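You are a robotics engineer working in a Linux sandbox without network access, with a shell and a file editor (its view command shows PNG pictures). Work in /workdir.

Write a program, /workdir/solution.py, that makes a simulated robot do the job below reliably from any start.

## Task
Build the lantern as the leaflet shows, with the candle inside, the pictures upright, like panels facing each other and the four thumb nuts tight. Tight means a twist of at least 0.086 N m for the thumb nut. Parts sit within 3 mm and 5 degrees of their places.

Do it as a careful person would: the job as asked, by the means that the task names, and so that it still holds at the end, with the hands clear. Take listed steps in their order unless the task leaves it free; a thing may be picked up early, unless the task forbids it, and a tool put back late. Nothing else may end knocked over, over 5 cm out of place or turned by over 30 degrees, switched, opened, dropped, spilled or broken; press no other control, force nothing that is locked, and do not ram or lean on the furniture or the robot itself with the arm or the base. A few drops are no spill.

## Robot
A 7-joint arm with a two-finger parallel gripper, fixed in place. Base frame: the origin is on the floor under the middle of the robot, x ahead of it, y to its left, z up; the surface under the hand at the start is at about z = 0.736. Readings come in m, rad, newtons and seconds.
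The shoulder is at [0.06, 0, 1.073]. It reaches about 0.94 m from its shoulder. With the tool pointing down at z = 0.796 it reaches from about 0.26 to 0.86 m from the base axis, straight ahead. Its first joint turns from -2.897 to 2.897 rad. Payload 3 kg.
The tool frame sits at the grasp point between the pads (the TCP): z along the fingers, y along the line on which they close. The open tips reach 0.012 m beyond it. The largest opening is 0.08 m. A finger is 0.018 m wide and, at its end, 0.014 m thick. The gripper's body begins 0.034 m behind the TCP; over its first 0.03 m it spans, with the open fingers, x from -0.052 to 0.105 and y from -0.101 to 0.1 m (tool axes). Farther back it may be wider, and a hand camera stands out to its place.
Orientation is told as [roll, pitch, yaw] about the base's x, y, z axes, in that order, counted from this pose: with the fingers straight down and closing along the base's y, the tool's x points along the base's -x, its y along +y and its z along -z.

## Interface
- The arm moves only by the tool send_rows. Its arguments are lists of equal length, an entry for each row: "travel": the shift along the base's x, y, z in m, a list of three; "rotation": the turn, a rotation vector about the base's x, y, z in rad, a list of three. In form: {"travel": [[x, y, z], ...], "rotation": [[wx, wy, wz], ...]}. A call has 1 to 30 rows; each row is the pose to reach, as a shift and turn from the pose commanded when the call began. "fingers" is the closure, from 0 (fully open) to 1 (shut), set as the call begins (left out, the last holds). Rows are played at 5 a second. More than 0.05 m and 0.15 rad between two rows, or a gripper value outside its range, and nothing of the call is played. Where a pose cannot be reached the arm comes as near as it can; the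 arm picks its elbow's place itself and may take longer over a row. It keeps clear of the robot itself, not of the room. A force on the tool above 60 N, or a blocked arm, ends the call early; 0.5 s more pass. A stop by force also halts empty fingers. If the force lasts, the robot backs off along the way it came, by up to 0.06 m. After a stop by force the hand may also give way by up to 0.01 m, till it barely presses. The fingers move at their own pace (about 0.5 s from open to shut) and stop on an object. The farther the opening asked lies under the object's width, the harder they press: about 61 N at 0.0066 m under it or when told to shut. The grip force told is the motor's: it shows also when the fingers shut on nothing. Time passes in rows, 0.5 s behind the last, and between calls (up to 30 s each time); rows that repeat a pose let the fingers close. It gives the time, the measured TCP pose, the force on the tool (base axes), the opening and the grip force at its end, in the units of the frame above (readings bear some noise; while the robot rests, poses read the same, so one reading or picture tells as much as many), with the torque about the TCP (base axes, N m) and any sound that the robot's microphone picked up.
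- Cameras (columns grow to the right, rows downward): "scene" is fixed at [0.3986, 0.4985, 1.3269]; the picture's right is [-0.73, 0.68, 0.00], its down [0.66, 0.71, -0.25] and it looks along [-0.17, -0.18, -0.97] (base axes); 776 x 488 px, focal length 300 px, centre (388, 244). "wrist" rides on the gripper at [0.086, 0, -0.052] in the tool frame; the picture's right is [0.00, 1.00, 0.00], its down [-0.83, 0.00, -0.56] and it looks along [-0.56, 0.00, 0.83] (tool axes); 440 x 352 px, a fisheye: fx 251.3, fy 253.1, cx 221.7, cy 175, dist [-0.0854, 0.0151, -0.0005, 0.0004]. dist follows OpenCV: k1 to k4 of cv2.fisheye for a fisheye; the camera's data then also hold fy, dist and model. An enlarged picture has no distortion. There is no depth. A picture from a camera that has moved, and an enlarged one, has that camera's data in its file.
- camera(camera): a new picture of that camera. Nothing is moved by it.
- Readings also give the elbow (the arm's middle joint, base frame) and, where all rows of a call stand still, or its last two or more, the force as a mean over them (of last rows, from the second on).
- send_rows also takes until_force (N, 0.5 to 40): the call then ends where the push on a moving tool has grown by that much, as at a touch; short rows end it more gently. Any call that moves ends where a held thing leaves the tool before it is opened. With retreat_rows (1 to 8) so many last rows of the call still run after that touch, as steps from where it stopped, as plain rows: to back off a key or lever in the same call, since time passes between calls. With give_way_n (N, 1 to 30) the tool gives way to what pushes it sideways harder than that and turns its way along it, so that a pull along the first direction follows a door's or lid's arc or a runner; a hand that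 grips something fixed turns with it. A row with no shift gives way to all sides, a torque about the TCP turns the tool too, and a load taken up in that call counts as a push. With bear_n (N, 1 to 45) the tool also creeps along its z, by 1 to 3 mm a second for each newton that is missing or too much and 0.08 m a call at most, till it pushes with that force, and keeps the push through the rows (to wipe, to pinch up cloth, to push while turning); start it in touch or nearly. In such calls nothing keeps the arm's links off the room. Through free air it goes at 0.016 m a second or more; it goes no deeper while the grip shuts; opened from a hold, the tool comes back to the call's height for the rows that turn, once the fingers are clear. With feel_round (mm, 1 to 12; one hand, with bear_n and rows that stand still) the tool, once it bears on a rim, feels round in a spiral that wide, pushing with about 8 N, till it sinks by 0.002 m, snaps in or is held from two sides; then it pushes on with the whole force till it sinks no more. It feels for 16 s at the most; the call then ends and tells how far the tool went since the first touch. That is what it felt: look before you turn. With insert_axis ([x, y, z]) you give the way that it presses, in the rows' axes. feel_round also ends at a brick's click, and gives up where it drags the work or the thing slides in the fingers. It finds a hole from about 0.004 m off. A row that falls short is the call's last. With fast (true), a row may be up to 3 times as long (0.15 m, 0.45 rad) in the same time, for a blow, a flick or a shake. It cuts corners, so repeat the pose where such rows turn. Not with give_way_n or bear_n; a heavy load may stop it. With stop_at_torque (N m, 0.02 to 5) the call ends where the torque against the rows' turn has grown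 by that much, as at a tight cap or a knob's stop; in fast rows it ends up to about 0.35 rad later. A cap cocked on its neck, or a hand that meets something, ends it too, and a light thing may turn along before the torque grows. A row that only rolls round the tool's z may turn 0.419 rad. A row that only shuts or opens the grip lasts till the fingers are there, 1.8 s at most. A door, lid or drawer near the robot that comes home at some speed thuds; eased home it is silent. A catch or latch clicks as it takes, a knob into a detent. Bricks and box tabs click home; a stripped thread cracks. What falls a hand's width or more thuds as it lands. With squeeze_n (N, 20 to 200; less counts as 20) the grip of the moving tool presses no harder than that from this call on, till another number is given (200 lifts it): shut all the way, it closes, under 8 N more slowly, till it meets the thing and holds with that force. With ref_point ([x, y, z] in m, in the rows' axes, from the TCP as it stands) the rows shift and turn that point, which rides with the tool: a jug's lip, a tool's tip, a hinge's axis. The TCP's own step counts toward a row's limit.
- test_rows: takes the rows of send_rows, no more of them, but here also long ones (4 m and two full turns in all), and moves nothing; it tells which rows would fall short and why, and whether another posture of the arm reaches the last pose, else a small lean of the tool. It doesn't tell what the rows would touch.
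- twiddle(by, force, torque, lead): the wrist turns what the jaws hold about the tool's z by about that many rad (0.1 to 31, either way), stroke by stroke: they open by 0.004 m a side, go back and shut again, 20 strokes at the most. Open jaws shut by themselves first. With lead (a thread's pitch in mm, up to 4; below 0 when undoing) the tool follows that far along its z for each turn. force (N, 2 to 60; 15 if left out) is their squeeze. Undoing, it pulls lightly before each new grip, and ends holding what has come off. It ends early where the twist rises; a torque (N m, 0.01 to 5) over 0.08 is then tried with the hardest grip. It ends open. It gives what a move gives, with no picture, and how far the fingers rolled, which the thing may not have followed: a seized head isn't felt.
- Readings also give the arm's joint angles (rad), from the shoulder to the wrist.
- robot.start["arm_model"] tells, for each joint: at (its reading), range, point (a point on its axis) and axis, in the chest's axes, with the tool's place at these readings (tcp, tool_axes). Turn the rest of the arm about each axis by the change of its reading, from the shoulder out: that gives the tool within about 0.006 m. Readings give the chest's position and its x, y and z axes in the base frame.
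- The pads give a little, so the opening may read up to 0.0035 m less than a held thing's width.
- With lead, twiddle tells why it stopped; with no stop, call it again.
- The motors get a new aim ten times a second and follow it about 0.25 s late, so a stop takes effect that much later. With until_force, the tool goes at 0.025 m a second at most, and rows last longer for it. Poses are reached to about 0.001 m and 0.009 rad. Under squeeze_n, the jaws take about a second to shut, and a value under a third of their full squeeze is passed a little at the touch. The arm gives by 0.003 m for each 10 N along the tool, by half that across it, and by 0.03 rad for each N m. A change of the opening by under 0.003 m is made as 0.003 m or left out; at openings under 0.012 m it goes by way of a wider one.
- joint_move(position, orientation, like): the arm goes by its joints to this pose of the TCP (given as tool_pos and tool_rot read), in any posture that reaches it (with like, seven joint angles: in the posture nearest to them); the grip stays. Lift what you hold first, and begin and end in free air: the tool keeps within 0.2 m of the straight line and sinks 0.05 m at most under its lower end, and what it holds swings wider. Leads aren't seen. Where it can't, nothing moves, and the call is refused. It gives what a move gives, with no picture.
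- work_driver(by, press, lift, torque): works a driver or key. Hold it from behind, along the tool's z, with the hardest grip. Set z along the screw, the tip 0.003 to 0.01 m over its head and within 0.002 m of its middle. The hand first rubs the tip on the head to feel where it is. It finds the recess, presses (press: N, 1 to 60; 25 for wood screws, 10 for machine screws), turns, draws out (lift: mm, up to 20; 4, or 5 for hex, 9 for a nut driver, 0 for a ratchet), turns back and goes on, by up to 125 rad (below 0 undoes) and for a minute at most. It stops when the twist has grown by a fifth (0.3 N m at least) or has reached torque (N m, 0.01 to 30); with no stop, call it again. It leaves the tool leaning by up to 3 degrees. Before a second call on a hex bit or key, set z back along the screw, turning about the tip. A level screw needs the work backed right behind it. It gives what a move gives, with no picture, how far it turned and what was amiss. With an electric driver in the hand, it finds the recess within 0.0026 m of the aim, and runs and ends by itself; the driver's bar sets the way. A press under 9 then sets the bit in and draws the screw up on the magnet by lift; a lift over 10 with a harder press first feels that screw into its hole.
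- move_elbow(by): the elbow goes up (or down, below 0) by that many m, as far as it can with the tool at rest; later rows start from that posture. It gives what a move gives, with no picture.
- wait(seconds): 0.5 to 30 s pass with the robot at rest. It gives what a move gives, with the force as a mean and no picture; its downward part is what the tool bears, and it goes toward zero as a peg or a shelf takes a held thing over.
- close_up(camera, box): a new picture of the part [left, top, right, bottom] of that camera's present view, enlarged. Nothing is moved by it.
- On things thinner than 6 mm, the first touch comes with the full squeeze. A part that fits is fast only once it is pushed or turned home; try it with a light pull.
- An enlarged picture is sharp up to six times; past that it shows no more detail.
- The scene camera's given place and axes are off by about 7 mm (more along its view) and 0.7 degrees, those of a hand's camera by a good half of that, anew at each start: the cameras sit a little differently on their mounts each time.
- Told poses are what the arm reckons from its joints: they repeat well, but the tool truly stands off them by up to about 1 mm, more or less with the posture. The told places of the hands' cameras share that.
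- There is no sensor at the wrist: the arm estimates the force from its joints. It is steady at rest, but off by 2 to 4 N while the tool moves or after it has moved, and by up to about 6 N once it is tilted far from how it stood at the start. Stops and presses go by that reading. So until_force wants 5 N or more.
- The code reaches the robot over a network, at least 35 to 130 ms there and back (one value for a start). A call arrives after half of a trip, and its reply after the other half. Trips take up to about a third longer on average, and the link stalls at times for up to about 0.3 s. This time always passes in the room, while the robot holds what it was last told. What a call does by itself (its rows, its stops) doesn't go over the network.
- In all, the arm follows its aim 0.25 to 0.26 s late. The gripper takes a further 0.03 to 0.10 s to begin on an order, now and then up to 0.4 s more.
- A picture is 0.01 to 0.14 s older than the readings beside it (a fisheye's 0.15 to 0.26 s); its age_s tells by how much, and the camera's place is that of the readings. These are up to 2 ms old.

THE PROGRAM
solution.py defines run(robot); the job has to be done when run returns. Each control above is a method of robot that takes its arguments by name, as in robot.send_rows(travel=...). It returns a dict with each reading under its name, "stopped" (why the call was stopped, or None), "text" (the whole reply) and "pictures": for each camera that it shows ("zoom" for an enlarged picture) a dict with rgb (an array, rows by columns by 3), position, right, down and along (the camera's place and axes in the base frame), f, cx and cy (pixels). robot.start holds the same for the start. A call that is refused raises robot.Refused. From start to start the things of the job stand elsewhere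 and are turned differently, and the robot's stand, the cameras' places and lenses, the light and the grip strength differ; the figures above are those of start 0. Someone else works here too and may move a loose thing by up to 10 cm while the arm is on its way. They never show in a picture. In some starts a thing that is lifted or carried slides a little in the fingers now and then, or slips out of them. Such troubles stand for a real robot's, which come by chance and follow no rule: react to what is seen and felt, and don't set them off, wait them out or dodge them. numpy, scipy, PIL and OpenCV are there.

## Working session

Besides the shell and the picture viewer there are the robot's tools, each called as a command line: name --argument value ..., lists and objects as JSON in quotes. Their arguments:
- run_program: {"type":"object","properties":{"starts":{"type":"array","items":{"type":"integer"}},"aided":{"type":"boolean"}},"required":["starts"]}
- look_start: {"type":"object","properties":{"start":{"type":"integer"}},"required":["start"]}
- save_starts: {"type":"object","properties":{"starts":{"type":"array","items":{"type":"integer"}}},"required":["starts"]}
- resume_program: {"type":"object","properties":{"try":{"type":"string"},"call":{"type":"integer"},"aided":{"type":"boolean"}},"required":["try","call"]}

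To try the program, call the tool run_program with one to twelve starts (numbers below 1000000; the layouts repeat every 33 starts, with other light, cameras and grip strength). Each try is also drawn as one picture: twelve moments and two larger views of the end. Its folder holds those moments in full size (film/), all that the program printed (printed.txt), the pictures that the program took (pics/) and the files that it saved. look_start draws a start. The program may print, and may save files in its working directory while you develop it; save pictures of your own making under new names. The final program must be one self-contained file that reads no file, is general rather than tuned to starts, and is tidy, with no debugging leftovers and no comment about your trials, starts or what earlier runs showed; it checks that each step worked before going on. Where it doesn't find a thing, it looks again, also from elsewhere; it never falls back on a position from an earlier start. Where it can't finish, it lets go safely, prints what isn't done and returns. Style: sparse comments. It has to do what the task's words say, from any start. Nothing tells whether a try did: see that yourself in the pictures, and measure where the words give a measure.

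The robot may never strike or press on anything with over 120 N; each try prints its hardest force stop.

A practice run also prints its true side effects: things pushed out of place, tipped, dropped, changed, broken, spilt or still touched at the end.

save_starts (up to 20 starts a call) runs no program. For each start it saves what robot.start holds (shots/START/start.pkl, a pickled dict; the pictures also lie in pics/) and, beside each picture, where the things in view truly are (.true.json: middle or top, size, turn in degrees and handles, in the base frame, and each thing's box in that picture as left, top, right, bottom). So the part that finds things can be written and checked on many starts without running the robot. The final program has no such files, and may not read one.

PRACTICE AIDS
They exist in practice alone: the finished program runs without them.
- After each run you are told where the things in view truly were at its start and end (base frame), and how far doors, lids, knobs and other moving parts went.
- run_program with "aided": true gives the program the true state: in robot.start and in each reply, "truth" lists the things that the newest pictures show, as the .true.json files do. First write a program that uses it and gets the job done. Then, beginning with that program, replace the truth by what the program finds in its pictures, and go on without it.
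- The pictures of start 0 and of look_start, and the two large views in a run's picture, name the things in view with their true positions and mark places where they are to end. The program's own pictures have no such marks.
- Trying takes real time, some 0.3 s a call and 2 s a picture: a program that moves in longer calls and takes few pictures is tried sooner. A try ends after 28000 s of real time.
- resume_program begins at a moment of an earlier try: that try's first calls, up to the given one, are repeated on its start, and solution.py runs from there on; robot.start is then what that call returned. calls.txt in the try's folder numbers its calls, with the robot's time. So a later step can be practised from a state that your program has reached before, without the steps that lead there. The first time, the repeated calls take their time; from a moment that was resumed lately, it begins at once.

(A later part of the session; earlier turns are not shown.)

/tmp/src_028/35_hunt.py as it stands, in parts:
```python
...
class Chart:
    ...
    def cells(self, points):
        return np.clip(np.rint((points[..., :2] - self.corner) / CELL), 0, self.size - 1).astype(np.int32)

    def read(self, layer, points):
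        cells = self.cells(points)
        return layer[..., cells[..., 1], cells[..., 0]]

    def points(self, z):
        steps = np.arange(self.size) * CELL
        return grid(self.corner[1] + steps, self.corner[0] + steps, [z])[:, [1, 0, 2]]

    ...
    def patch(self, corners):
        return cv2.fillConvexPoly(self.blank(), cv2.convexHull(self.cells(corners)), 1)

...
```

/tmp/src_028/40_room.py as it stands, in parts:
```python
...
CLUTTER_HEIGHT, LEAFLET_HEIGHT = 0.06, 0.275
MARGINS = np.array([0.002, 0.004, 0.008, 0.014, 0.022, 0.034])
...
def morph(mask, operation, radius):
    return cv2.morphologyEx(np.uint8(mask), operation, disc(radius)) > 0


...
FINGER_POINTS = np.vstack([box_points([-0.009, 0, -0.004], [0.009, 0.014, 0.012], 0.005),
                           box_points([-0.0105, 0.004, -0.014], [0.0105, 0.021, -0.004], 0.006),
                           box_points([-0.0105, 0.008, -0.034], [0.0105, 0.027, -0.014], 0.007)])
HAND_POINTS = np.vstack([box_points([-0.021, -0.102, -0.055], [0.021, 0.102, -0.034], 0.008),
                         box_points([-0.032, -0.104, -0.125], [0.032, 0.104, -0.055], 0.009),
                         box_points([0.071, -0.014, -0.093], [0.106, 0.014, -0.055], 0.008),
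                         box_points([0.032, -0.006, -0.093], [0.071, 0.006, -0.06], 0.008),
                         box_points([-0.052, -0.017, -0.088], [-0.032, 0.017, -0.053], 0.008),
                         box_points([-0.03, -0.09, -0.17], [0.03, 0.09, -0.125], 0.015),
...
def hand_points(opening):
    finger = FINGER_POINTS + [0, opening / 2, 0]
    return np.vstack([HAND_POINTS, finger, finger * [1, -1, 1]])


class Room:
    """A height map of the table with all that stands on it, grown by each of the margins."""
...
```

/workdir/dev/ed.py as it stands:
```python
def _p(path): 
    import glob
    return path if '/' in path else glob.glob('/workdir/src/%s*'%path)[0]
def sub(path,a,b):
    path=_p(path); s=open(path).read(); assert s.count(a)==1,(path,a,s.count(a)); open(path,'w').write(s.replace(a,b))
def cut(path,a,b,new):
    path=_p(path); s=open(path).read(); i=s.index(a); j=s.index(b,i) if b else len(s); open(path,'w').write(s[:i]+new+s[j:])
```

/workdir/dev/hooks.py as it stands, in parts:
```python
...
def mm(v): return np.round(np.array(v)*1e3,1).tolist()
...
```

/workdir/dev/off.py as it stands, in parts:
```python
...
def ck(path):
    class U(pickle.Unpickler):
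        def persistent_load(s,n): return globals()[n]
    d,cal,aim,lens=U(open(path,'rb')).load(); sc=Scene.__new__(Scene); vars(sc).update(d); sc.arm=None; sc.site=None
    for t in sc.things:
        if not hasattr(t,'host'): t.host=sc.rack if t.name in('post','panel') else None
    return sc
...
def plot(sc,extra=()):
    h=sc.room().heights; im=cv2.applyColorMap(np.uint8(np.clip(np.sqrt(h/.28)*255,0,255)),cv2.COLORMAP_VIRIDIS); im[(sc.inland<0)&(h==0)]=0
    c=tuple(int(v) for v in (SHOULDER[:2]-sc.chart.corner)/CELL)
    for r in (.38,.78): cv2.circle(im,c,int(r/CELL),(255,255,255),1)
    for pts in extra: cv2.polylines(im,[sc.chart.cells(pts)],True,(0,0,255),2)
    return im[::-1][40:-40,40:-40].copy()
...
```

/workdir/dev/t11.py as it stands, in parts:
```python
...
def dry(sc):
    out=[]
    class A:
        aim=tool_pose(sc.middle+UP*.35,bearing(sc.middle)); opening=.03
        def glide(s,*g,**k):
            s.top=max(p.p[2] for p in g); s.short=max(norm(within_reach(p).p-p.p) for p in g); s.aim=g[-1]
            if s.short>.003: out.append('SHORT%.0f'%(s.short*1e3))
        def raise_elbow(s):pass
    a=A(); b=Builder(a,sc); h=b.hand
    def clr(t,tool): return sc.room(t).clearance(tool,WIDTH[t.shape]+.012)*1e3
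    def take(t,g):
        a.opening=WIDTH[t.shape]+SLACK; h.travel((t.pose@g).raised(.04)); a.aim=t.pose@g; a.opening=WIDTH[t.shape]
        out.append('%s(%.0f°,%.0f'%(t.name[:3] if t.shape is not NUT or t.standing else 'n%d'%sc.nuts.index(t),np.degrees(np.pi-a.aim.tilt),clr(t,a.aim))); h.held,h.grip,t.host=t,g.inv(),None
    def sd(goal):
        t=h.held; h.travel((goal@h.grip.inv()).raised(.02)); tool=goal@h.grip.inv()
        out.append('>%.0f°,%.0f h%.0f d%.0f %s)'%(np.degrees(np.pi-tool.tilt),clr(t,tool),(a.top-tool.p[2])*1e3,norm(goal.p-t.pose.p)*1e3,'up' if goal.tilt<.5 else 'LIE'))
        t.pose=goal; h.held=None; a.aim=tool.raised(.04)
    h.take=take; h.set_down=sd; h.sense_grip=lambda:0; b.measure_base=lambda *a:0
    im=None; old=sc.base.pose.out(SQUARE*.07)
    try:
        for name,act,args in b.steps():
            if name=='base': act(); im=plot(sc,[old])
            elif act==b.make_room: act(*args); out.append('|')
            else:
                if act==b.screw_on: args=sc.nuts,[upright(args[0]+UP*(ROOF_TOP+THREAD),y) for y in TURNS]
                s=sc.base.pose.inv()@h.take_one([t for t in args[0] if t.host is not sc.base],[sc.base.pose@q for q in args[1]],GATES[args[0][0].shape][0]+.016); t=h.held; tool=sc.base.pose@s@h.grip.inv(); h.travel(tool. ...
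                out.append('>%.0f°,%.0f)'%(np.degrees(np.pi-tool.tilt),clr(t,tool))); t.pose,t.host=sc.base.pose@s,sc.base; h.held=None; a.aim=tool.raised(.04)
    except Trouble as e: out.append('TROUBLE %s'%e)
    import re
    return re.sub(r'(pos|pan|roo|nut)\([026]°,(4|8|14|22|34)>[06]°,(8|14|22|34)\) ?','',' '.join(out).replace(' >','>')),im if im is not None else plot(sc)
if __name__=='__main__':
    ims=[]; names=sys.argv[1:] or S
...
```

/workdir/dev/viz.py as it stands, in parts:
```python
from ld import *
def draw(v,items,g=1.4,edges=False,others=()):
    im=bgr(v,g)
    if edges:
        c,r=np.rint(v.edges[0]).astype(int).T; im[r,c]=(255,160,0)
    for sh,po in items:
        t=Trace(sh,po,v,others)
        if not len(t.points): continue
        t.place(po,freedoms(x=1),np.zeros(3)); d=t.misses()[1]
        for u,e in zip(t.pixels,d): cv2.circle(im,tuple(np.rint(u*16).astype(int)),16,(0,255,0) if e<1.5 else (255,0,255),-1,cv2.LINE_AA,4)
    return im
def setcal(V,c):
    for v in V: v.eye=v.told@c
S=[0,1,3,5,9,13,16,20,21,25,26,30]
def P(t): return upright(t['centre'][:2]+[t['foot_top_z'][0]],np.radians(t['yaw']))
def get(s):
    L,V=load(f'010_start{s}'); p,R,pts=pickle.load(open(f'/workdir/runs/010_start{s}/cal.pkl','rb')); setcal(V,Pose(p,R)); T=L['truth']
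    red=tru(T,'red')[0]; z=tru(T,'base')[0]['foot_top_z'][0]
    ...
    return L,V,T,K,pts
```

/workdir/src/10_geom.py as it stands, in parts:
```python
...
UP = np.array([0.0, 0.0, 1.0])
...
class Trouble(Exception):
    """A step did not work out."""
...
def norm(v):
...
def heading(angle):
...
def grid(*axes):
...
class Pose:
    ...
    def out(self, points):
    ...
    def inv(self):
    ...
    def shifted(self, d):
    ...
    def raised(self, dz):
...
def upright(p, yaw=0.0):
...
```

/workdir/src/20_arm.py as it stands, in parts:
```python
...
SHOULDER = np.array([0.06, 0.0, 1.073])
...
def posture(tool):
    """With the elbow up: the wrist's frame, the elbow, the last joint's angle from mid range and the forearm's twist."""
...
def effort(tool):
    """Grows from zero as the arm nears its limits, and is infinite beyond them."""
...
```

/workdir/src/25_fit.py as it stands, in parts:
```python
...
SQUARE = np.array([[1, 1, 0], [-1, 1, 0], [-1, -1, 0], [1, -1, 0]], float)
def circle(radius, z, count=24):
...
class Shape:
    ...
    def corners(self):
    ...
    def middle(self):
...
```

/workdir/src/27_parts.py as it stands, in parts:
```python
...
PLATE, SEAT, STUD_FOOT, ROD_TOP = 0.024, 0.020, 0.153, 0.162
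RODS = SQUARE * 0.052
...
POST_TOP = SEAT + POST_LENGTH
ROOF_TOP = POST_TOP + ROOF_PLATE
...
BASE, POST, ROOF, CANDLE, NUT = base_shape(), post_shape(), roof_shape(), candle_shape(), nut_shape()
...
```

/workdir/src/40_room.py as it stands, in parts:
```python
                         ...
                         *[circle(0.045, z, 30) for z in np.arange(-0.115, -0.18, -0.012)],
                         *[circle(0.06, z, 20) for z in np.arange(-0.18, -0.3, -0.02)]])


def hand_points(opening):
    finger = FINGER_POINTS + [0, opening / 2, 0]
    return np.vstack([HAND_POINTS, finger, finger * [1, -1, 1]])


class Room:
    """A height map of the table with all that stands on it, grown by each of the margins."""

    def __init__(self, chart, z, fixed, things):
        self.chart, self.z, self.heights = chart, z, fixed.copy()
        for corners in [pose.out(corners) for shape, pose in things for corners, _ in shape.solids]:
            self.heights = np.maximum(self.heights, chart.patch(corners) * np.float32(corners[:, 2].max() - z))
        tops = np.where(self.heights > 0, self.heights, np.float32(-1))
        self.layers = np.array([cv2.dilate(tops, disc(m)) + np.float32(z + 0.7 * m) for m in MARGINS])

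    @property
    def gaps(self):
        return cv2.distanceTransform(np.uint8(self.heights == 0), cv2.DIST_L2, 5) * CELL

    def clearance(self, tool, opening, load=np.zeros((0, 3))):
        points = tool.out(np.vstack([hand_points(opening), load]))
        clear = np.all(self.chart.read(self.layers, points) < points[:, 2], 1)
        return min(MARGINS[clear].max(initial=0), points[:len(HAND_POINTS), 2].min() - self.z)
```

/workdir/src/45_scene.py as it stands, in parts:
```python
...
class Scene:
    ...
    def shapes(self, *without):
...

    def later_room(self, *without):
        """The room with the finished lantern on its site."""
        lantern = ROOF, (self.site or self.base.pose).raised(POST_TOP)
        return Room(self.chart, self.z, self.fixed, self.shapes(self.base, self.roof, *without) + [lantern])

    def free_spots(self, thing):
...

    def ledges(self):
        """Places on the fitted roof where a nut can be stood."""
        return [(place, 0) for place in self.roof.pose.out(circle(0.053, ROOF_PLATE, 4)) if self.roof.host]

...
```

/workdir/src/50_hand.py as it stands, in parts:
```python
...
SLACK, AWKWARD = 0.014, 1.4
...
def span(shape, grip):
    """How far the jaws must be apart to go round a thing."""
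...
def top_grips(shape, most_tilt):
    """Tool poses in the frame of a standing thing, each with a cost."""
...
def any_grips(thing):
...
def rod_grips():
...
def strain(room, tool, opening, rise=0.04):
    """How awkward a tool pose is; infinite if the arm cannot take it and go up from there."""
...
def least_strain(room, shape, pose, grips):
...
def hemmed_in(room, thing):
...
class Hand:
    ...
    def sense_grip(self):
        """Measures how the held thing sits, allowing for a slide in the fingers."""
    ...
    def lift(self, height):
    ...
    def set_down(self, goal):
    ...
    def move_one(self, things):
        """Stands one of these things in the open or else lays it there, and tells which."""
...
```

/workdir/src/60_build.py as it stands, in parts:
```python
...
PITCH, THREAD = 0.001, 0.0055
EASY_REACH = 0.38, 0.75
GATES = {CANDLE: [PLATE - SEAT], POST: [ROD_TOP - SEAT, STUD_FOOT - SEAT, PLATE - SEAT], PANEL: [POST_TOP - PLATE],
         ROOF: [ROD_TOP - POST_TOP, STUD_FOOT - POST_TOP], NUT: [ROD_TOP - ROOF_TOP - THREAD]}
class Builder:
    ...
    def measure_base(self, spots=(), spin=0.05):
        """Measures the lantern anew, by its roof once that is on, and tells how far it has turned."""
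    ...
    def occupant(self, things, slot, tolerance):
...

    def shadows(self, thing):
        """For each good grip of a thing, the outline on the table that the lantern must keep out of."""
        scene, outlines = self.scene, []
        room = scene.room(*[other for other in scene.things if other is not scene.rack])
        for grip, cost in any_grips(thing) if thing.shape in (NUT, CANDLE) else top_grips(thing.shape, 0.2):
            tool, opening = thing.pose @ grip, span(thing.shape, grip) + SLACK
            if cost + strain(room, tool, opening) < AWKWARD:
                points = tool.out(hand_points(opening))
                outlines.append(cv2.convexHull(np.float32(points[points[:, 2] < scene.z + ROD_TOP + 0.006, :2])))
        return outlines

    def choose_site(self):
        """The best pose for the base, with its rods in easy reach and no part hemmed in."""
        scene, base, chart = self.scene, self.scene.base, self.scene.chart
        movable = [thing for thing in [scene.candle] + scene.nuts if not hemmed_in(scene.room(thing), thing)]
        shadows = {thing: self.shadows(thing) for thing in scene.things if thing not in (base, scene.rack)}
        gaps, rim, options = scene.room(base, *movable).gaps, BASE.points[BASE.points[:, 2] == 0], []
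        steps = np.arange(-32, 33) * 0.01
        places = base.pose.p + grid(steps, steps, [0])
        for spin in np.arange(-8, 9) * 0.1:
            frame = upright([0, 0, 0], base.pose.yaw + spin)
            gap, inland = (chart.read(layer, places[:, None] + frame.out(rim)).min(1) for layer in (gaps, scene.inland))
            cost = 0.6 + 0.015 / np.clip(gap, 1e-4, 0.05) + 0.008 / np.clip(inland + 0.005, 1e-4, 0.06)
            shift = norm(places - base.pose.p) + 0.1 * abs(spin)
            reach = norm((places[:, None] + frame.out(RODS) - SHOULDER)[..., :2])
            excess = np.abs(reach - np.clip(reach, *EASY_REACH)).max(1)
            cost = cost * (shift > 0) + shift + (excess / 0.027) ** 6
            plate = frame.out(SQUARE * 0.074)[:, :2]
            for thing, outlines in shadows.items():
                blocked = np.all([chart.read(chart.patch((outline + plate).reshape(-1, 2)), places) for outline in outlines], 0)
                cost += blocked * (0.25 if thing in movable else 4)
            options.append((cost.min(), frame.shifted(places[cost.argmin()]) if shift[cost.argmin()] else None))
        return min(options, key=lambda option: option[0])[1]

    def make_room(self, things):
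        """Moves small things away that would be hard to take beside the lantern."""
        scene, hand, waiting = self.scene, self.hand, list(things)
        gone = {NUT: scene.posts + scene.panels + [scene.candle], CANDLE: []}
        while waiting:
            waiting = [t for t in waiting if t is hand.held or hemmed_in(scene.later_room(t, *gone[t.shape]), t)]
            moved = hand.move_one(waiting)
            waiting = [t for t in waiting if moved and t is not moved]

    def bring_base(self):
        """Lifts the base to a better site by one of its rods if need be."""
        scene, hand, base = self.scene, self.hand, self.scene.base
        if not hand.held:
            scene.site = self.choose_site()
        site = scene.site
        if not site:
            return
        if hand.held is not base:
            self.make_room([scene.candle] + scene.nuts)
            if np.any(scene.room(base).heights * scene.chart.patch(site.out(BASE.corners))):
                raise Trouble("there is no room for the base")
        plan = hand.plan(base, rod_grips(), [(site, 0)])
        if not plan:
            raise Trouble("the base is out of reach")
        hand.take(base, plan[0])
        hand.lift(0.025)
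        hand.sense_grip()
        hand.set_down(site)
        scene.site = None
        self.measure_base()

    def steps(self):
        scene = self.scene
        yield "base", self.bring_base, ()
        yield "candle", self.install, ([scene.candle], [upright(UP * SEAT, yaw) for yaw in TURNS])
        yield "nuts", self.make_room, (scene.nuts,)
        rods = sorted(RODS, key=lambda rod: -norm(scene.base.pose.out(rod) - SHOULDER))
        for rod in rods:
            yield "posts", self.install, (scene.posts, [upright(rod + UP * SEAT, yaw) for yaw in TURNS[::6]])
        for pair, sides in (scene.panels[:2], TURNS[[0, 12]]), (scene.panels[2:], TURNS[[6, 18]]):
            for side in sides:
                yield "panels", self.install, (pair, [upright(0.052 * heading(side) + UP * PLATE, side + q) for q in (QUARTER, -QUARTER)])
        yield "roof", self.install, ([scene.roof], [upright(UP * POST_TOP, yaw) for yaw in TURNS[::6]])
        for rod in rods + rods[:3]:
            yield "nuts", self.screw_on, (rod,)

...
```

```bash
cd /workdir && cat > /tmp/e.py <<'EOF'
from ed import *
cut('40','def hand_points','class Room','''WRIST_POINTS = np.vstack([circle(0.066, 0, 20)[:, [0, 2, 1]] + place
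                          for place in grid(np.arange(0, -0.2, -0.03), np.linspace(-0.065, 0.15, 12), [0])])


def robot_points(tool, opening):
    finger = FINGER_POINTS + [0, opening / 2, 0]
    return np.vstack([tool.out(np.vstack([HAND_POINTS, finger, finger * [1, -1, 1]])), posture(tool)[0].out(WRIST_POINTS)])


''')
sub('40','''-0.02)]])


WRIST''','''-0.02)]])
WRIST''')
sub('40','''        points = tool.out(np.vstack([hand_points(opening), load]))
        clear = np.all(self.chart.read(self.layers, points) < points[:, 2], 1)
        return min(MARGINS[clear].max(initial=0), points[:len(HAND_POINTS), 2].min() - self.z)
''','''        points = np.vstack([robot_points(tool, opening), tool.out(load)])
        low = points[points[:, 2] < self.z + LEAFLET_HEIGHT + 0.02]
        clear = np.all(self.chart.read(self.layers, low) < low[:, 2], 1)
        return min(MARGINS[clear].max(initial=0), points[:len(WRIST_POINTS) + len(HAND_POINTS), 2].min() - self.z)
''')
sub('40','''np.vstack([tool.out(np.vstack([HAND_POINTS, finger, finger * [1, -1, 1]])), posture(tool)[0].out(WRIST_POINTS)])''','''np.vstack([posture(tool)[0].out(WRIST_POINTS), tool.out(np.vstack([HAND_POINTS, finger, finger * [1, -1, 1]]))])''')
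sub('60','''points = tool.out(hand_points(opening))''','''points = robot_points(tool, opening)''')
sub('60','''scene.z + ROD_TOP + 0.006''','''scene.z + ROD_TOP + 0.015''')
sub('45','''        lantern = ROOF, (self.site or self.base.pose).raised(POST_TOP)
        return Room(self.chart, self.z, self.fixed, self.shapes(self.base, self.roof, *without) + [lantern])
''','''        site = self.site or self.base.pose
        lantern = [(ROOF, site.raised(POST_TOP))] + [(NUT, site @ Pose(rod + UP * ROOF_TOP)) for rod in RODS]
        return Room(self.chart, self.z, self.fixed, self.shapes(self.base, self.roof, *without) + lantern)
''')
EOF
PYTHONPATH=dev python3 /tmp/e.py; for s in 2 4 6 7 8 10 11 12 14 15 17; do cp $(ls runs/029_start$s/ck4[01].pkl | head -1) scenes/$s.pkl; done; cp runs/029_start8/ck89.pkl scenes/8b.pkl; cd dev; (timeout 550 python3 t11.py 0 1 3 5 9 13 16 20 21 25 26 30 > /tmp/o1.txt 2>&1 &) ; timeout 550 python3 t11.py 2 4 6 7 8 8b 10 11 12 14 15 17; sleep 20; cat /tmp/o1.txt
```

```text
Traceback (most recent call last):
  File "/workdir/dev/t11.py", line 36, in <module>
    t=time.time(); o,im=dry(ck(f'/workdir/scenes/{s}.pkl')); print(s,round(time.time()-t),o); ims.append(im)
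                        ~~~^^^^^^^^^^^^^^^^^^^^^^^^^^^^^^^^
  File "/workdir/dev/t11.py", line 28, in dry
    s=sc.base.pose.inv()@h.take_one([t for t in args[0] if t.host is not sc.base],[sc.base.pose@q for q in args[1]],GATES[args[0][0].shape][0]+.016); t=h.held; tool=sc.base.pose@s@h.grip.inv(); h.travel(tool.raised(GATES[t.shape][0]+.014))
                         ~~~~~~~~~~^^^^^^^^^^^^^^^^^^^^^^^^^^^^^^^^^^^^^^^^^^^^^^^^^^^^^^^^^^^^^^^^^^^^^^^^^^^^^^^^^^^^^^^^^^^^^^^^^^^^^^^^^^^^^^^^^
  File "/workdir/src/50_hand.py", line 236, in take_one
    if things[0].shape not in SIDE_GRIP or not self.move_one(things):
       ~~~~~~^^^
IndexError: list index out of rangeTraceback (most recent call last):
  File "/workdir/dev/t11.py", line 36, in <module>
    t=time.time(); o,im=dry(ck(f'/workdir/scenes/{s}.pkl')); print(s,round(time.time()-t),o); ims.append(im)
                        ~~~^^^^^^^^^^^^^^^^^^^^^^^^^^^^^^^^
  File "/workdir/dev/t11.py", line 28, in dry
    s=sc.base.pose.inv()@h.take_one([t for t in args[0] if t.host is not sc.base],[sc.base.pose@q for q in args[1]],GATES[args[0][0].shape][0]+.016); t=h.held; tool=sc.base.pose@s@h.grip.inv(); h.travel(tool.raised(GATES[t.shape][0]+.014))
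                         ~~~~~~~~~~^^^^^^^^^^^^^^^^^^^^^^^^^^^^^^^^^^^^^^^^^^^^^^^^^^^^^^^^^^^^^^^^^^^^^^^^^^^^^^^^^^^^^^^^^^^^^^^^^^^^^^^^^^^^^^^^^
  File "/workdir/src/50_hand.py", line 236, in take_one
    if things[0].shape not in SIDE_GRIP or not self.move_one(things):
       ~~~~~~^^^
IndexError: list index out of range
```

```bash
cd /workdir && cat > /tmp/e.py <<'EOF'
from ed import *
sub('dev/t11.py',"                s=sc.base.pose.inv()","                if b.occupant(args[0],args[1][0],.002): continue\n                s=sc.base.pose.inv()")
sub('dev/t11.py',"    import re\n","    import re\n    if not os.environ.get('FULL'): return 'moves %d'%sum('(' in o for o in out)+' early '+''.join(o[:2] for o in out[:out.index('|') if '|' in out else 99] if '(' in o)+' tight %d '%sum(bool(re.search(r'°,[02]\\b',o)) for o in out)+' '.join(o for o in out if o[0] in 'ST'),im if im is not None else plot(sc)\n")
EOF
PYTHONPATH=dev python3 /tmp/e.py; cd dev; export OMP_NUM_THREADS=1 OPENBLAS_NUM_THREADS=1; (timeout 550 python3 t11.py 0 1 3 5 9 13 16 20 21 25 26 30 > /tmp/o1.txt 2>&1 &) ; timeout 550 python3 t11.py 2 4 6 7 8 8b 10 11 12 14 15 17; sleep 10; cat /tmp/o1.txt
```

```text
2 45 moves 23 early can2n3baca tight 7 
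4 40 moves 22 early can1n3baca tight 5 
6 35 moves 23 early can0n1n2baca tight 6 
7 12 moves 20 early can3 tight 5 SHORT6
8 39 moves 23 early n0n1n2n3baca tight 4 
8b 9 moves 16 early ca tight 3 TROUBLE there is no way to take a nut
10 16 moves 22 early baca tight 5 
11 28 moves 22 early can1n2baca tight 6 
12 8 moves 2 early n1ba tight 0 TROUBLE there is no way to take a candle
14 31 moves 20 early can0n1baca tight 4 TROUBLE there is no way to take a nut
15 18 moves 22 early can3baca tight 5 
17 17 moves 22 early n1n3baca tight 8 
```

```bash
cd /workdir/dev; sleep 30; cat /tmp/o1.txt; export OMP_NUM_THREADS=1; FULL=1 timeout 550 python3 t11.py 8b 12 14 2
```

```text
0 17 moves 22 early bacan3 tight 5 
1 16 moves 21 early cacan1n3 tight 6 SHORT20
3 17 moves 24 early cabaca tight 4 SHORT4
5 13 moves 20 early ca tight 4 
9 23 moves 23 early can2baca tight 4 
13 50 moves 25 early can0n1n2n3baca tight 6 SHORT4
16 30 moves 23 early can2n3baca tight 5 
20 56 moves 25 early can0n1n2n3baca tight 5 
21 22 moves 22 early n3baca tight 5 
25 18 moves 22 early baca tight 4 
26 27 moves 23 early n0n2baca tight 5 
30 27 moves 11 early can0n2n3baca tight 2 TROUBLE there is no way to take a panel
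8b 10 can(0°,34>0°,14) | n0(11°,8>79°,4 h30 d242 up) nut(0°,2>0°,8) n1(11°,34>79°,4 h30 d243 up) nut(0°,2>0°,8) n2(11°,34>79°,4 h40 d256 up) nut(0°,2>0°,8) TROUBLE there is no way to take a nut
12 8 n1(11°,14>11°,22 h135 d66 LIE) bas(3°,34>3°,34 h25 d81 up) TROUBLE there is no way to take a candle
14 31 can(0°,22>0°,14 h50 d256 up) n0(0°,22>0°,34 h36 d179 LIE) n1(0°,34>0°,14 h36 d130 LIE) bas(3°,34>3°,34 h35 d201 up) can(0°,14>0°,14) | n0(44°,19>46°,4 h30 d202 up) nut(0°,2>0°,8) n1(11°,8>79°,4 h30 d183 up) nut(0°,2>0°,8) n2(33°,4>57°,2 h40 d174 up) nut(0°,2>0°,8) TROUBLE there is no way to take a nut
2 47 can(0°,22>0°,22 h130 d234 up) n2(0°,14>0°,4 h126 d196 LIE) n3(11°,2>11°,2 h175 d213 LIE) bas(3°,34>3°,34 h25 d102 up) can(0°,22>0°,14) | n1(0°,4>90°,2 h110 d349 up) nut(0°,2>0°,8) n2(11°,22>79°,4 h40 d257 up) nut(0°,2>0°,8) n3(11°,22>79°,4 h90 d304 up) nut(0°,2>0°,8) n0(22°,8>22°,8 h34 d139 LIE) n0(11°,4>79°,4 h60 d303 up) nut(0°,2>0°,8)
```

View /workdir/v/a.png

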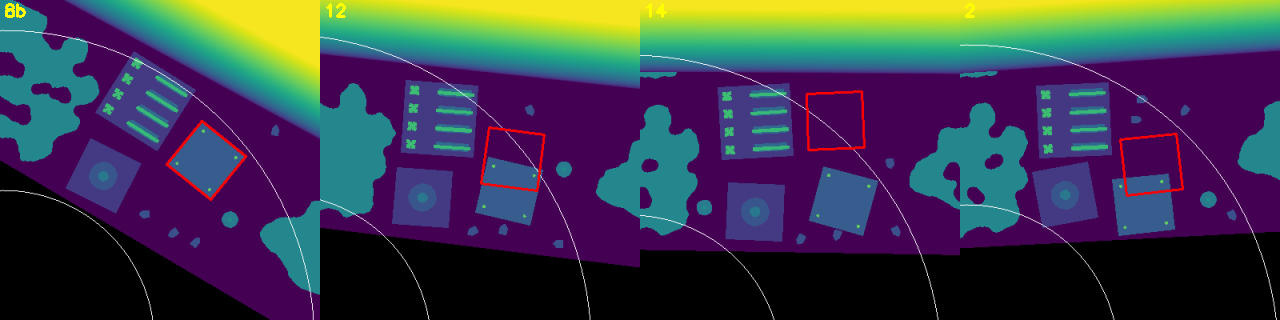

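```bash
cd /workdir && cat > /tmp/e.py <<'EOF'
from ed import *
cut('40','WRIST_POINTS =','def robot_points','''WRIST_POINTS = np.vstack([circle(0.062 if y < 0.08 else 0.052, 0, 20)[:, [0, 2, 1]] + [x, y, 0]
                          for x in np.arange(0, -0.2, -0.03) for y in np.linspace(-0.06, 0.148 + 0.3 * x, 11)])


''')
cut('60','    def shadows','    def make_room','''    def shadows(self, thing):
        """For each good grip of a thing, the outlines of the robot below each tier of the lantern."""
        scene, outlines = self.scene, []
        room = scene.room(*[other for other in scene.things if other is not scene.rack])
        grips = any_grips(thing) if thing.shape in (NUT, CANDLE) else top_grips(thing.shape, 0.2)
        options = [(thing.pose @ grip, span(thing.shape, grip) + SLACK, cost) for grip, cost in grips]
        costs = [cost + strain(room, tool, opening) for tool, opening, cost in options]
        for (tool, opening, _), cost in zip(options, costs):
            if cost < max(AWKWARD, min(costs) + 0.5):
                points = robot_points(tool, opening)
                outlines.append([cv2.convexHull(np.float32(points[points[:, 2] < scene.z + z, :2])) for z, _ in TIERS])
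        return outlines

    def choose_site(self):
        """The best pose for the base, with its rods in easy reach and no part hemmed in."""
        scene, base, chart = self.scene, self.scene.base, self.scene.chart
        bother = {thing: np.clip(least_strain(scene.room(thing), thing.shape, thing.pose, any_grips(thing)) - 1, 0.25, 6)
                  for thing in [scene.candle] + scene.nuts}
        shadows = {thing: self.shadows(thing) for thing in scene.things if thing not in (base, scene.rack)}
        gaps = scene.room(base, *[thing for thing in bother if bother[thing] < 0.5]).gaps
        steps, rim, options = np.arange(-32, 33) * 0.01, BASE.points[BASE.points[:, 2] == 0], []
        places = base.pose.p + grid(steps, steps, [0])
        for spin in np.arange(-8, 9) * 0.1:
            frame = upright([0, 0, 0], base.pose.yaw + spin)
            gap, inland = (chart.read(layer, places[:, None] + frame.out(rim)).min(1) for layer in (gaps, scene.inland))
            cost = 0.6 + 0.015 / np.clip(gap, 1e-4, 0.05) + 0.008 / np.clip(inland + 0.005, 1e-4, 0.06)
            shift = norm(places - base.pose.p) + 0.1 * abs(spin)
            reach = norm((places[:, None] + frame.out(RODS) - SHOULDER)[..., :2])
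            excess = np.abs(reach - np.clip(reach, *EASY_REACH)).max(1)
            cost = cost * (shift > 0) + shift + (excess / 0.027) ** 6
            for thing, grips in shadows.items():
                zones = [np.vstack([(outline + frame.out(SQUARE * half)[:, :2]).reshape(-1, 2)
                                    for outline, (_, half) in zip(outlines, TIERS)]) for outlines in grips]
                cost += bother.get(thing, 6) * np.all([chart.read(chart.patch(zone), places) for zone in zones], 0)
            options.append((cost.min(), frame.shifted(places[cost.argmin()]) if shift[cost.argmin()] else None))
        return min(options, key=lambda option: option[0])[1]

''')
sub('60','GATES = {','TIERS = (ROOF_TOP + 0.004, 0.074), (ROOF_TOP + 0.028, 0.064), (ROOF_TOP + 0.041, 0.016)\nGATES = {')
EOF
PYTHONPATH=dev python3 /tmp/e.py; cd dev; export OMP_NUM_THREADS=1 OPENBLAS_NUM_THREADS=1; FULL=1 timeout 550 python3 t11.py 8b 12 14 30 | sed 's/nut(0°,2>0°,8)//g'
```

```text
8b 26 can(0°,34>0°,22 h100 d188 up) n0(11°,8>11°,8 h65 d170 LIE) bas(3°,34>3°,34 h75 d206 up) can(0°,22>0°,14) n3(33°,6>33°,6 h33 d144 LIE) | n0(44°,8>46°,4 h40 d305 up)  n1(11°,34>79°,4 h30 d234 up)  n2(33°,2>57°,2 h30 d211 up)  n3(44°,19>46°,4 h60 d306 up) 
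12 9 n0(0°,34>0°,22 h106 d73 LIE) n1(0°,8>0°,14 h126 d23 LIE) bas(3°,34>3°,34 h25 d102 up) TROUBLE there is no way to take a candle
14 32 can(0°,22>0°,14 h50 d256 up) n0(0°,22>0°,34 h36 d179 LIE) n1(0°,34>0°,14 h36 d130 LIE) bas(3°,34>3°,34 h35 d201 up) can(0°,14>0°,14) | n0(11°,8>79°,4 h60 d242 up)  n1(11°,8>79°,4 h30 d183 up)  n2(33°,4>57°,2 h40 d174 up)  TROUBLE there is no way to take a nut
30 40 can(6°,34>6°,2 h150 d404 up) n0(22°,4>22°,14 h94 d206 LIE) n2(11°,34>11°,8 h65 d381 LIE) n3(22°,28>22°,8 h64 d229 LIE) bas(9°,34>9°,34 h25 d252 up) can(6°,4>6°,4) | n0(11°,8>79°,4 h50 d220 up) nut(6°,2>6°,8) n2(44°,14>46°,4 h30 d337 up)  n1(0°,8>0°,14 h36 d48 LIE) n1(11°,14>79°,4 h40 d277 up)  n3(0°,8>0°,14 h126 d77 LIE) n3(11°,8>79°,4 h30 d230 up) 
```

View /workdir/v/a.png

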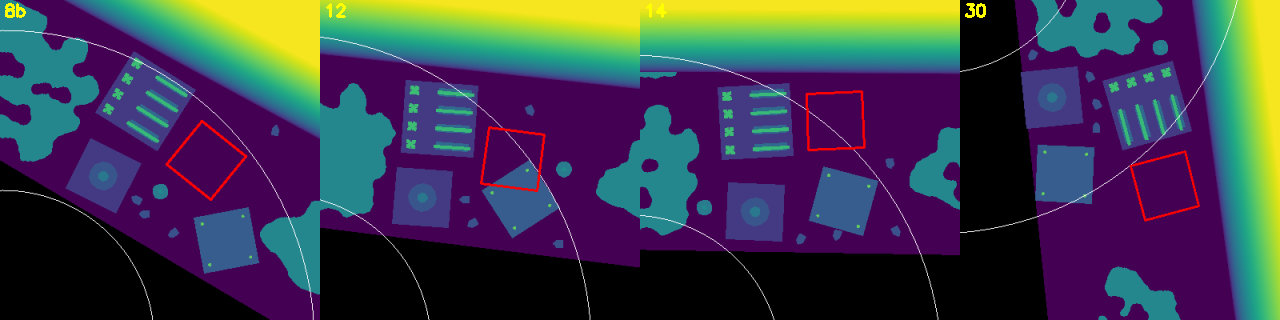

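```bash
cd /workdir/dev; cat > t22.py <<'EOF'
from off import *
for s,f in (('12',lambda sc:sc.candle),('14',lambda sc:max(sc.nuts,key=lambda n:norm(n.pose.p)))):
    sc=ck(f'/workdir/scenes/{s}.pkl'); t=f(sc); room=sc.room(t); nob=sc.room(t,sc.base); R=[]
    print(s,sc.z,norm((t.pose.p-SHOULDER)[:2]))
    for g,c in any_grips(t):
        tool=t.pose@g; o=span(t.shape,g)+SLACK
        if effort(tool)<np.inf:
            P=robot_points(tool,o); bad=sc.chart.read(room.layers[0],P)>P[:,2]; n=len(WRIST_POINTS)
            R.append((c+strain(nob,tool,o),c+strain(room,tool,o),np.pi-tool.tilt,effort(tool),posture(tool)[2],P[:n,2].min()-sc.z,bad[:n].sum(),bad[n:].sum()))
    print(np.array(sorted(R))[:8].round(2)); print(np.array(sorted(R,key=lambda r:r[1]))[:2].round(2))
EOF
timeout 200 python3 t22.py
```

```text
12 0.7493945715847511 0.836626979043644
[[ 1.06   inf  0.3   0.26 -0.83  0.15  0.   14.  ]
 [ 1.09   inf  0.3   0.28 -1.18  0.14  1.   21.  ]
 [ 1.09   inf  0.3   0.28  1.96  0.14  1.    7.  ]
 [ 1.09   inf  0.3   0.28  2.31  0.15  0.    6.  ]
 [ 1.18   inf  0.4   0.15 -1.26  0.12  1.   19.  ]
 [ 1.18   inf  0.3   0.27 -0.47  0.14  0.   14.  ]
 [ 1.25   inf  0.3   0.34 -1.5   0.14  1.    2.  ]
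 [ 1.25   inf  0.3   0.34  1.64  0.14  1.    2.  ]]
[[ 1.92   inf  0.5   0.56 -1.77  0.09  0.   12.  ]
 [ 1.52   inf  0.4   0.49 -1.62  0.11  2.   11.  ]]
14 0.7392309472955187 0.8315199113801204
[[ 0.79   inf  0.76  0.11  0.59  0.04  0.    7.  ]
 [ 0.88   inf  0.38  0.35  1.51  0.1   0.    5.  ]
 [ 1.     inf  0.38  0.48 -1.63  0.1   0.    5.  ]
 [ 1.     inf  0.38  0.12 -1.27  0.1   0.    7.  ]
 [ 1.01   inf  0.38  0.3   1.22  0.1   1.    1.  ]
 [ 1.42   inf  0.57  0.   -1.05  0.07  0.    5.  ]
 [ 1.69   inf  0.57  0.36  0.78  0.07  0.    5.  ]
 [ 1.83   inf  0.57  0.   -0.82  0.08  0.    8.  ]]
[[  inf   inf  0.76  0.   -1.08  0.03  6.    7.  ]
 [  inf   inf  0.76  0.   -0.82  0.04  1.    7.  ]]
```

```bash
cd /workdir && cat > /tmp/e.py <<'EOF'
from ed import *
cut('40','WRIST_POINTS =','def robot_points','''FOREARM_POINTS = np.vstack([circle(0.062 if y < 0.08 else 0.052, 0, 24)[:, [0, 2, 1]] + [x, y, 0]
                            for x in np.arange(0, -0.33, -0.02) for y in np.arange(-0.06, max(0.15 + 0.3 * x, 0.07), 0.016)])


''')
s=open('src/40_room.py').read().replace('WRIST_POINTS','FOREARM_POINTS'); open('src/40_room.py','w').write(s)
cut('40','FOREARM_POINTS =','def robot_points','''FOREARM_POINTS = np.vstack([*[circle(0.062 if y < 0.08 else 0.052, y)[:, [0, 2, 1]] for y in np.linspace(-0.06, 0.148, 15)],
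                            *[circle(0.06, x)[:, ::-1] for x in np.arange(-0.05, -0.33, -0.015)],
                            *[circle(0.048, x)[:, ::-1] + [0, 0.1 + 0.3 * x, 0] for x in np.arange(-0.03, -0.24, -0.015)]])


''')
sub('60','TIERS = (ROOF_TOP + 0.004, 0.074), (ROOF_TOP + 0.028, 0.064), (ROOF_TOP + 0.041, 0.016)\n','')
sub('60','EASY_REACH = 0.38, 0.75\n','')
cut('60','    def shadows','    def make_room','')
open('src/55_site.py','w').write('''# ---------------------------------------------------------------- where to build

EASY_REACH = 0.38, 0.75
RIM = BASE.points[BASE.points[:, 2] == 0][::2]


def ways_to(scene, thing):
    """Maps with a bit for each good grip of a thing, set where the base's plate and its rods leave that grip free."""
    chart, room = scene.chart, scene.room(*[other for other in scene.things if other is not scene.rack])
    grips = any_grips(thing) if thing.shape in (NUT, CANDLE) else top_grips(thing.shape, 0.2)
    options = [(thing.pose @ grip, span(thing.shape, grip) + SLACK, cost) for grip, cost in grips]
    costs = np.array([cost + strain(room, tool, opening) for tool, opening, cost in options])
    good = np.flatnonzero(costs <= min(max(AWKWARD, costs.min() + 0.5), 9))
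    free = np.ones((max(1, len(good)), 2, chart.size, chart.size), bool)
    for layers, i in zip(free, good):
        points = robot_points(*options[i][:2])
        for layer, height in zip(layers, (PLATE, ROD_TOP)):
            layer[tuple(chart.cells(points[points[:, 2] < scene.z + height + 0.007]).T[::-1])] = False
            layer &= morph(layer, cv2.MORPH_ERODE, 0.012)
    return np.packbits(free, 0).swapaxes(0, 1)


def choose_site(scene, may_park):
    """The best pose for the base, with its rods in easy reach and no part cut off, or None if it is there.

    Parking it out of easy reach for a while can free a part that lies behind it."""
    base, chart, steps = scene.base, scene.chart, np.arange(-32, 33) * 0.01
    moves = grid(steps, steps, np.arange(-8, 9) * 0.1)

    def placed(points):
        turned = (points[:, 0] + 1j * points[:, 1]) * np.exp(1j * (base.pose.yaw + moves[:, 2:]))
        return base.pose.p[:2] + moves[:, None, :2] + np.dstack([turned.real, turned.imag])

    bother = {thing: np.clip(least_strain(scene.room(thing), thing.shape, thing.pose, any_grips(thing)) - AWKWARD, 0, 8)
              for thing in [scene.candle] + scene.nuts}
    gaps = scene.room(base, *[thing for thing in bother if bother[thing] < 0.3]).gaps
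    gap, inland = chart.read(np.array([gaps, scene.inland]), placed(RIM)).min(2)
    shift, reach = norm(moves[:, :2]) + 0.1 * np.abs(moves[:, 2]), norm(placed(RODS) - SHOULDER[:2])
    stretch = (np.abs(reach - np.clip(reach, *EASY_REACH)).max(1) / 0.027) ** 6
    stretch = np.where(may_park & (shift > 0) & (reach.min(1) < 0.79), np.minimum(stretch, 4), stretch)
    cost = stretch + shift + (shift > 0) * (0.6 + 0.015 / np.clip(gap, 1e-4, 0.05) + 0.008 / np.clip(inland + 0.005, 1e-4, 0.06))
    best = np.argsort(cost)[:10000]
    moves, cost = moves[best], cost[best]
    rim, rods = placed(RIM), placed(RODS)
    for thing in [*bother, *scene.posts, *scene.panels, scene.roof]:
        low, high = ways_to(scene, thing)
        by_lantern = np.bitwise_and.reduce(chart.read(high, rim), 2).any(0)
        by_base = np.bitwise_and.reduce(np.dstack([chart.read(low, rim), chart.read(high, rods)]), 2).any(0)
        cost += ~by_lantern * 0.25 + ~by_base * bother[thing] if thing in bother else ~by_lantern * 8
    x, y, spin = moves[cost.argmin()]
    return upright(base.pose.p + [x, y, 0], base.pose.yaw + spin) if x or y or spin else None


''')
cut('60','    def bring_base','    def steps','''    def bring_base(self, may_park):
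        """Lifts the base to a better site by one of its rods if need be."""
        scene, hand, base = self.scene, self.hand, self.scene.base
        if not hand.held:
            scene.site = choose_site(scene, may_park)
        site = scene.site
        if not site:
            return
        if hand.held is not base:
            self.make_room([scene.candle] + scene.nuts)
            if np.any(scene.room(base).heights * scene.chart.patch(site.out(BASE.corners))):
                raise Trouble("there is no room for the base")
        plan = hand.plan(base, rod_grips(), [(site, 0)])
        if not plan:
            raise Trouble("the base is out of reach")
        hand.take(base, plan[0])
        hand.lift(0.025)
        hand.sense_grip()
        hand.set_down(site)
        scene.site = None
        self.measure_base()

''')
sub('60','''        yield "base", self.bring_base, ()
''','''        yield "base", self.bring_base, (True,)
        yield "base", self.bring_base, (False,)
''')
sub('dev/t11.py',"if name=='base': act(); im=plot(sc,[old])","if name=='base': olds.append(sc.base.pose.out(SQUARE*.07)); act(*args); im=plot(sc,olds)")
sub('dev/t11.py',"im=None; old=sc.base.pose.out(SQUARE*.07)","im=None; olds=[]")
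EOF
PYTHONPATH=dev python3 /tmp/e.py; cd dev; export OMP_NUM_THREADS=1 OPENBLAS_NUM_THREADS=1; FULL=1 timeout 550 python3 t11.py 8b 12 14 30 | sed 's/nut(0°,2>0°,8)//g'
```

```text
8b 42 n0(11°,8>11°,22 h35 d112 LIE) n1(11°,22>11°,8 h35 d305 LIE) n2(11°,34>11°,14 h155 d258 LIE) bas(3°,34>3°,34 h25 d161 up) can(0°,14>0°,14) n3(33°,6>33°,6 h43 d158 LIE) | n0(11°,8>79°,4 h60 d284 up)  n1(11°,8>79°,4 h60 d332 up)  n2(11°,22>79°,2 h80 d317 up)  n3(44°,8>46°,2 h50 d256 up) 
12 22 n0(0°,34>0°,22 h106 d73 LIE) n1(0°,8>0°,14 h126 d23 LIE) bas(3°,34>3°,34 h35 d112 up) can(17°,8>17°,14 h110 d154 up) can(0°,22>0°,14) | n0(11°,8>79°,4 h30 d183 up) nut(0°,0>0°,8) n1(22°,14>68°,2 h30 d175 up) nut(0°,0>0°,8) n2(22°,14>22°,28 h174 d317 LIE) n2(44°,8>46°,4 h30 d215 up)  n3(33°,8>33°,22 h123 d309 LIE) n3(11°,34>79°,4 h30 d213 up) nut(0°,0>0°,8)
14 31 n0(11°,22>11°,22 h35 d34 LIE) n1(11°,22>11°,14 h65 d301 LIE) n2(11°,34>11°,8 h35 d119 LIE) bas(3°,34>3°,34 h35 d262 up) can(0°,22>0°,14) n3(33°,4>33°,8 h123 d163 LIE) | n0(11°,14>79°,4 h30 d211 up)  n1(44°,19>46°,4 h30 d440 up)  n2(11°,22>79°,4 h40 d246 up)  n3(44°,14>46°,4 h60 d229 up) 
30 43 n3(22°,4>22°,22 h94 d153 LIE) bas(9°,34>9°,22 h25 d20 up) can(6°,34>6°,2 h150 d404 up) n0(22°,22>22°,14 h34 d246 LIE) n2(11°,34>11°,8 h65 d381 LIE) n3(0°,34>0°,8 h36 d125 LIE) bas(9°,22>9°,34 h25 d232 up) can(6°,4>6°,4) n3(0°,4>0°,4 h20 d0 LIE) | n0(11°,4>79°,4 h40 d238 up) nut(6°,2>6°,8) n2(44°,14>46°,4 h30 d333 up)  n1(0°,8>0°,14 h36 d48 LIE) n1(11°,14>79°,4 h40 d273 up)  TROUBLE there is no way to take a nut
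```

View /workdir/v/a.png

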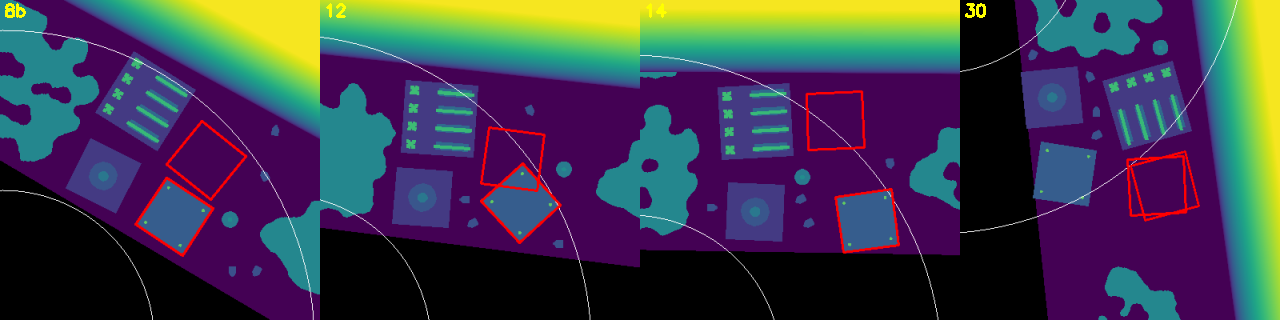

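```bash
cd /workdir && cat > /tmp/e.py <<'EOF'
from ed import *
cut('45','    def later_room','    def ledges','''    def later_room(self, thing):
        """The room as it will be when this thing's turn comes."""
        site = self.site or self.base.pose
        shapes = self.shapes(thing, self.base) + [(BASE, site)]
        if thing.shape is NUT:
            shapes = [(other.shape, other.pose) for other in self.nuts + [self.rack] if other is not thing]
            shapes += [(ROOF, site.raised(POST_TOP))] + [(NUT, site @ Pose(rod + UP * ROOF_TOP)) for rod in RODS]
        return Room(self.chart, self.z, self.fixed, shapes)

    def free_spots(self, thing):
        """Open places on the table, each with a cost."""
        steps, radius = np.arange(-0.3, 0.31, 0.01), norm(thing.shape.corners[:, :2]).max() + 0.02
        places = grid(self.middle[0] + steps, self.middle[1] + steps, [self.z])
        gap = self.chart.read(np.minimum(self.room(thing).gaps, self.later_room(thing).gaps), places)
        inland = self.chart.read(self.inland, places)
        cost = 0.02 / np.clip(gap, 0.01, 0.07) + 0.04 / np.clip(inland, 0.01, 0.12) + norm(places - thing.middle)
        cost += 8 * np.maximum(0, norm((places - SHOULDER)[:, :2]) - 0.74)
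        cost += 4 * np.maximum(0, 0.2 - norm(places - (self.site or self.base.pose).p))
        cost[np.minimum(gap, inland) < radius] = 99
        spots, least = [], cost.min()
        while len(spots) < 70 and cost.min() < 99:
            spots.append((places[cost.argmin()], cost.min() - least))
            cost[norm(places - spots[-1][0]) < 0.021] = 99
        return spots

''')
cut('60','    def make_room','    def bring_base','''    def make_room(self, things):
        """Moves small things away that would be hard to take when their turn comes."""
        scene, hand, waiting = self.scene, self.hand, list(things)
        while waiting:
            waiting = [t for t in waiting if t is hand.held or hemmed_in(scene.later_room(t), t)]
            moved = hand.move_one(waiting)
            waiting = [t for t in waiting if moved and t is not moved]

''')
sub('55','''    stretch = np.where(may_park & (shift > 0) & (reach.min(1) < 0.79), np.minimum(stretch, 4), stretch)
''','''    if may_park and max(bother.values()) > 4:
        stretch = np.where((shift > 0) & (reach.min(1) < 0.79), np.minimum(stretch, 4), stretch)
''')
sub('dev/t11.py',"""o,im=dry(ck(f'/workdir/scenes/{s}.pkl')); print(s,round(time.time()-t),o)""","""o,im=dry(scene(s)); print(s,round(time.time()-t),o,flush=True)""")
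sub('dev/t11.py',"if __name__","""def scene(s):
    n,_,k=str(s).partition(':'); sc=ck(f'/workdir/scenes/{n}.pkl')
    if k:
        rng=np.random.default_rng([int(n),int(k)]); t=([sc.candle]*3+sc.nuts+[sc.base,sc.roof])[rng.integers(9)]; gaps=sc.room(t).gaps
        for _ in range(300):
            p=t.pose.turned(UP*rng.uniform(-1,1)).shifted(rng.uniform(.04,.1)*heading(rng.uniform(0,7))); c=p.out(np.vstack([t.shape.points,t.shape.corners]))
            if sc.chart.read(np.minimum(gaps,sc.inland),c).min()>.012 and norm((p.p-SHOULDER)[:2])<.865: t.pose=p; break
    return sc
if __name__""")
EOF
PYTHONPATH=dev python3 /tmp/e.py; cd dev; export OMP_NUM_THREADS=1 OPENBLAS_NUM_THREADS=1; FULL=1 timeout 550 python3 -m cProfile -s tottime t11.py 30 | sed 's/nut(0°,2>0°,8)//g' | head -22 | cut -c1-600
```

```text
30 21 n3(22°,4>22°,14 h94 d143 LIE) bas(9°,34>9°,22 h25 d20 up) n2(11°,8>11°,4 h85 d376 LIE) n0(33°,6>33°,6 h83 d114 LIE) n3(11°,8>11°,8 h75 d66 LIE) TROUBLE there is no room for the base
         20877017 function calls (20856368 primitive calls) in 21.649 seconds

   Ordered by: internal time

   ncalls  tottime  percall  cumtime  percall filename:lineno(function)
    46180    3.706    0.000   12.329    0.000 20_arm.py:23(posture)
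      708    1.780    0.003    1.780    0.003 {dilate}
   695016    1.518    0.000    2.544    0.000 _linalg.py:2623(norm)
   741031    1.508    0.000    1.508    0.000 {method 'reduce' of 'numpy.ufunc' objects}
    10934    0.998    0.000    1.595    0.000 35_hunt.py:20(read)
   462114    0.922    0.000    2.655    0.000 10_geom.py:23(unit)
    92466    0.891    0.000    2.961    0.000 numeric.py:1556(cross)
   555032    0.735    0.000    1.160    0.000 numeric.py:1420(normalize_axis_tuple)
       28    0.625    0.022    4.066    0.145 55_site.py:7(ways_to)
     1886    0.621    0.000    0.621    0.000 {morphologyEx}
   135153    0.595    0.000    0.631    0.000 10_geom.py:71(out)
    10836    0.559    0.000    5.763    0.001 40_room.py:103(clearance)
    16927    0.535    0.000    0.670    0.000 35_hunt.py:17(cells)
    46180    0.521    0.000    0.732    0.000 _index_tricks_impl.py:344(__getitem__)
   277500    0.499    0.000    1.878    0.000 numeric.py:1482(moveaxis)
   197708    0.304    0.000    0.377    0.000 10_geom.py:44(heading)
```

```bash
cd /workdir/dev; cat > t22.py <<'EOF'
from off import *
sc=ck('/workdir/scenes/30.pkl')
print([(t.name,mm(t.middle[:2]),round(least_strain(sc.room(t),t.shape,t.pose,any_grips(t)),2)) for t in [sc.candle]+sc.nuts])
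im=plot(sc,[p+circle(.002,0,4) for p,c in sc.free_spots(sc.candle)])
s=cv2.imread(glob.glob('/workdir/shots/30/pics/*scene.png')[0])
cv2.imwrite('/workdir/v/a.png',np.hstack([cv2.resize(im,(488,488)),s]))
EOF
timeout 200 python3 t22.py
```

```text
[('candle', [386.2, -644.4], np.float64(0.12)), ('nut', [468.2, -727.3], np.float64(inf)), ('nut', [443.5, -386.8], np.float64(inf)), ('nut', [382.6, -697.1], np.float64(0.93)), ('nut', [471.5, -682.8], np.float64(1.84))]
```

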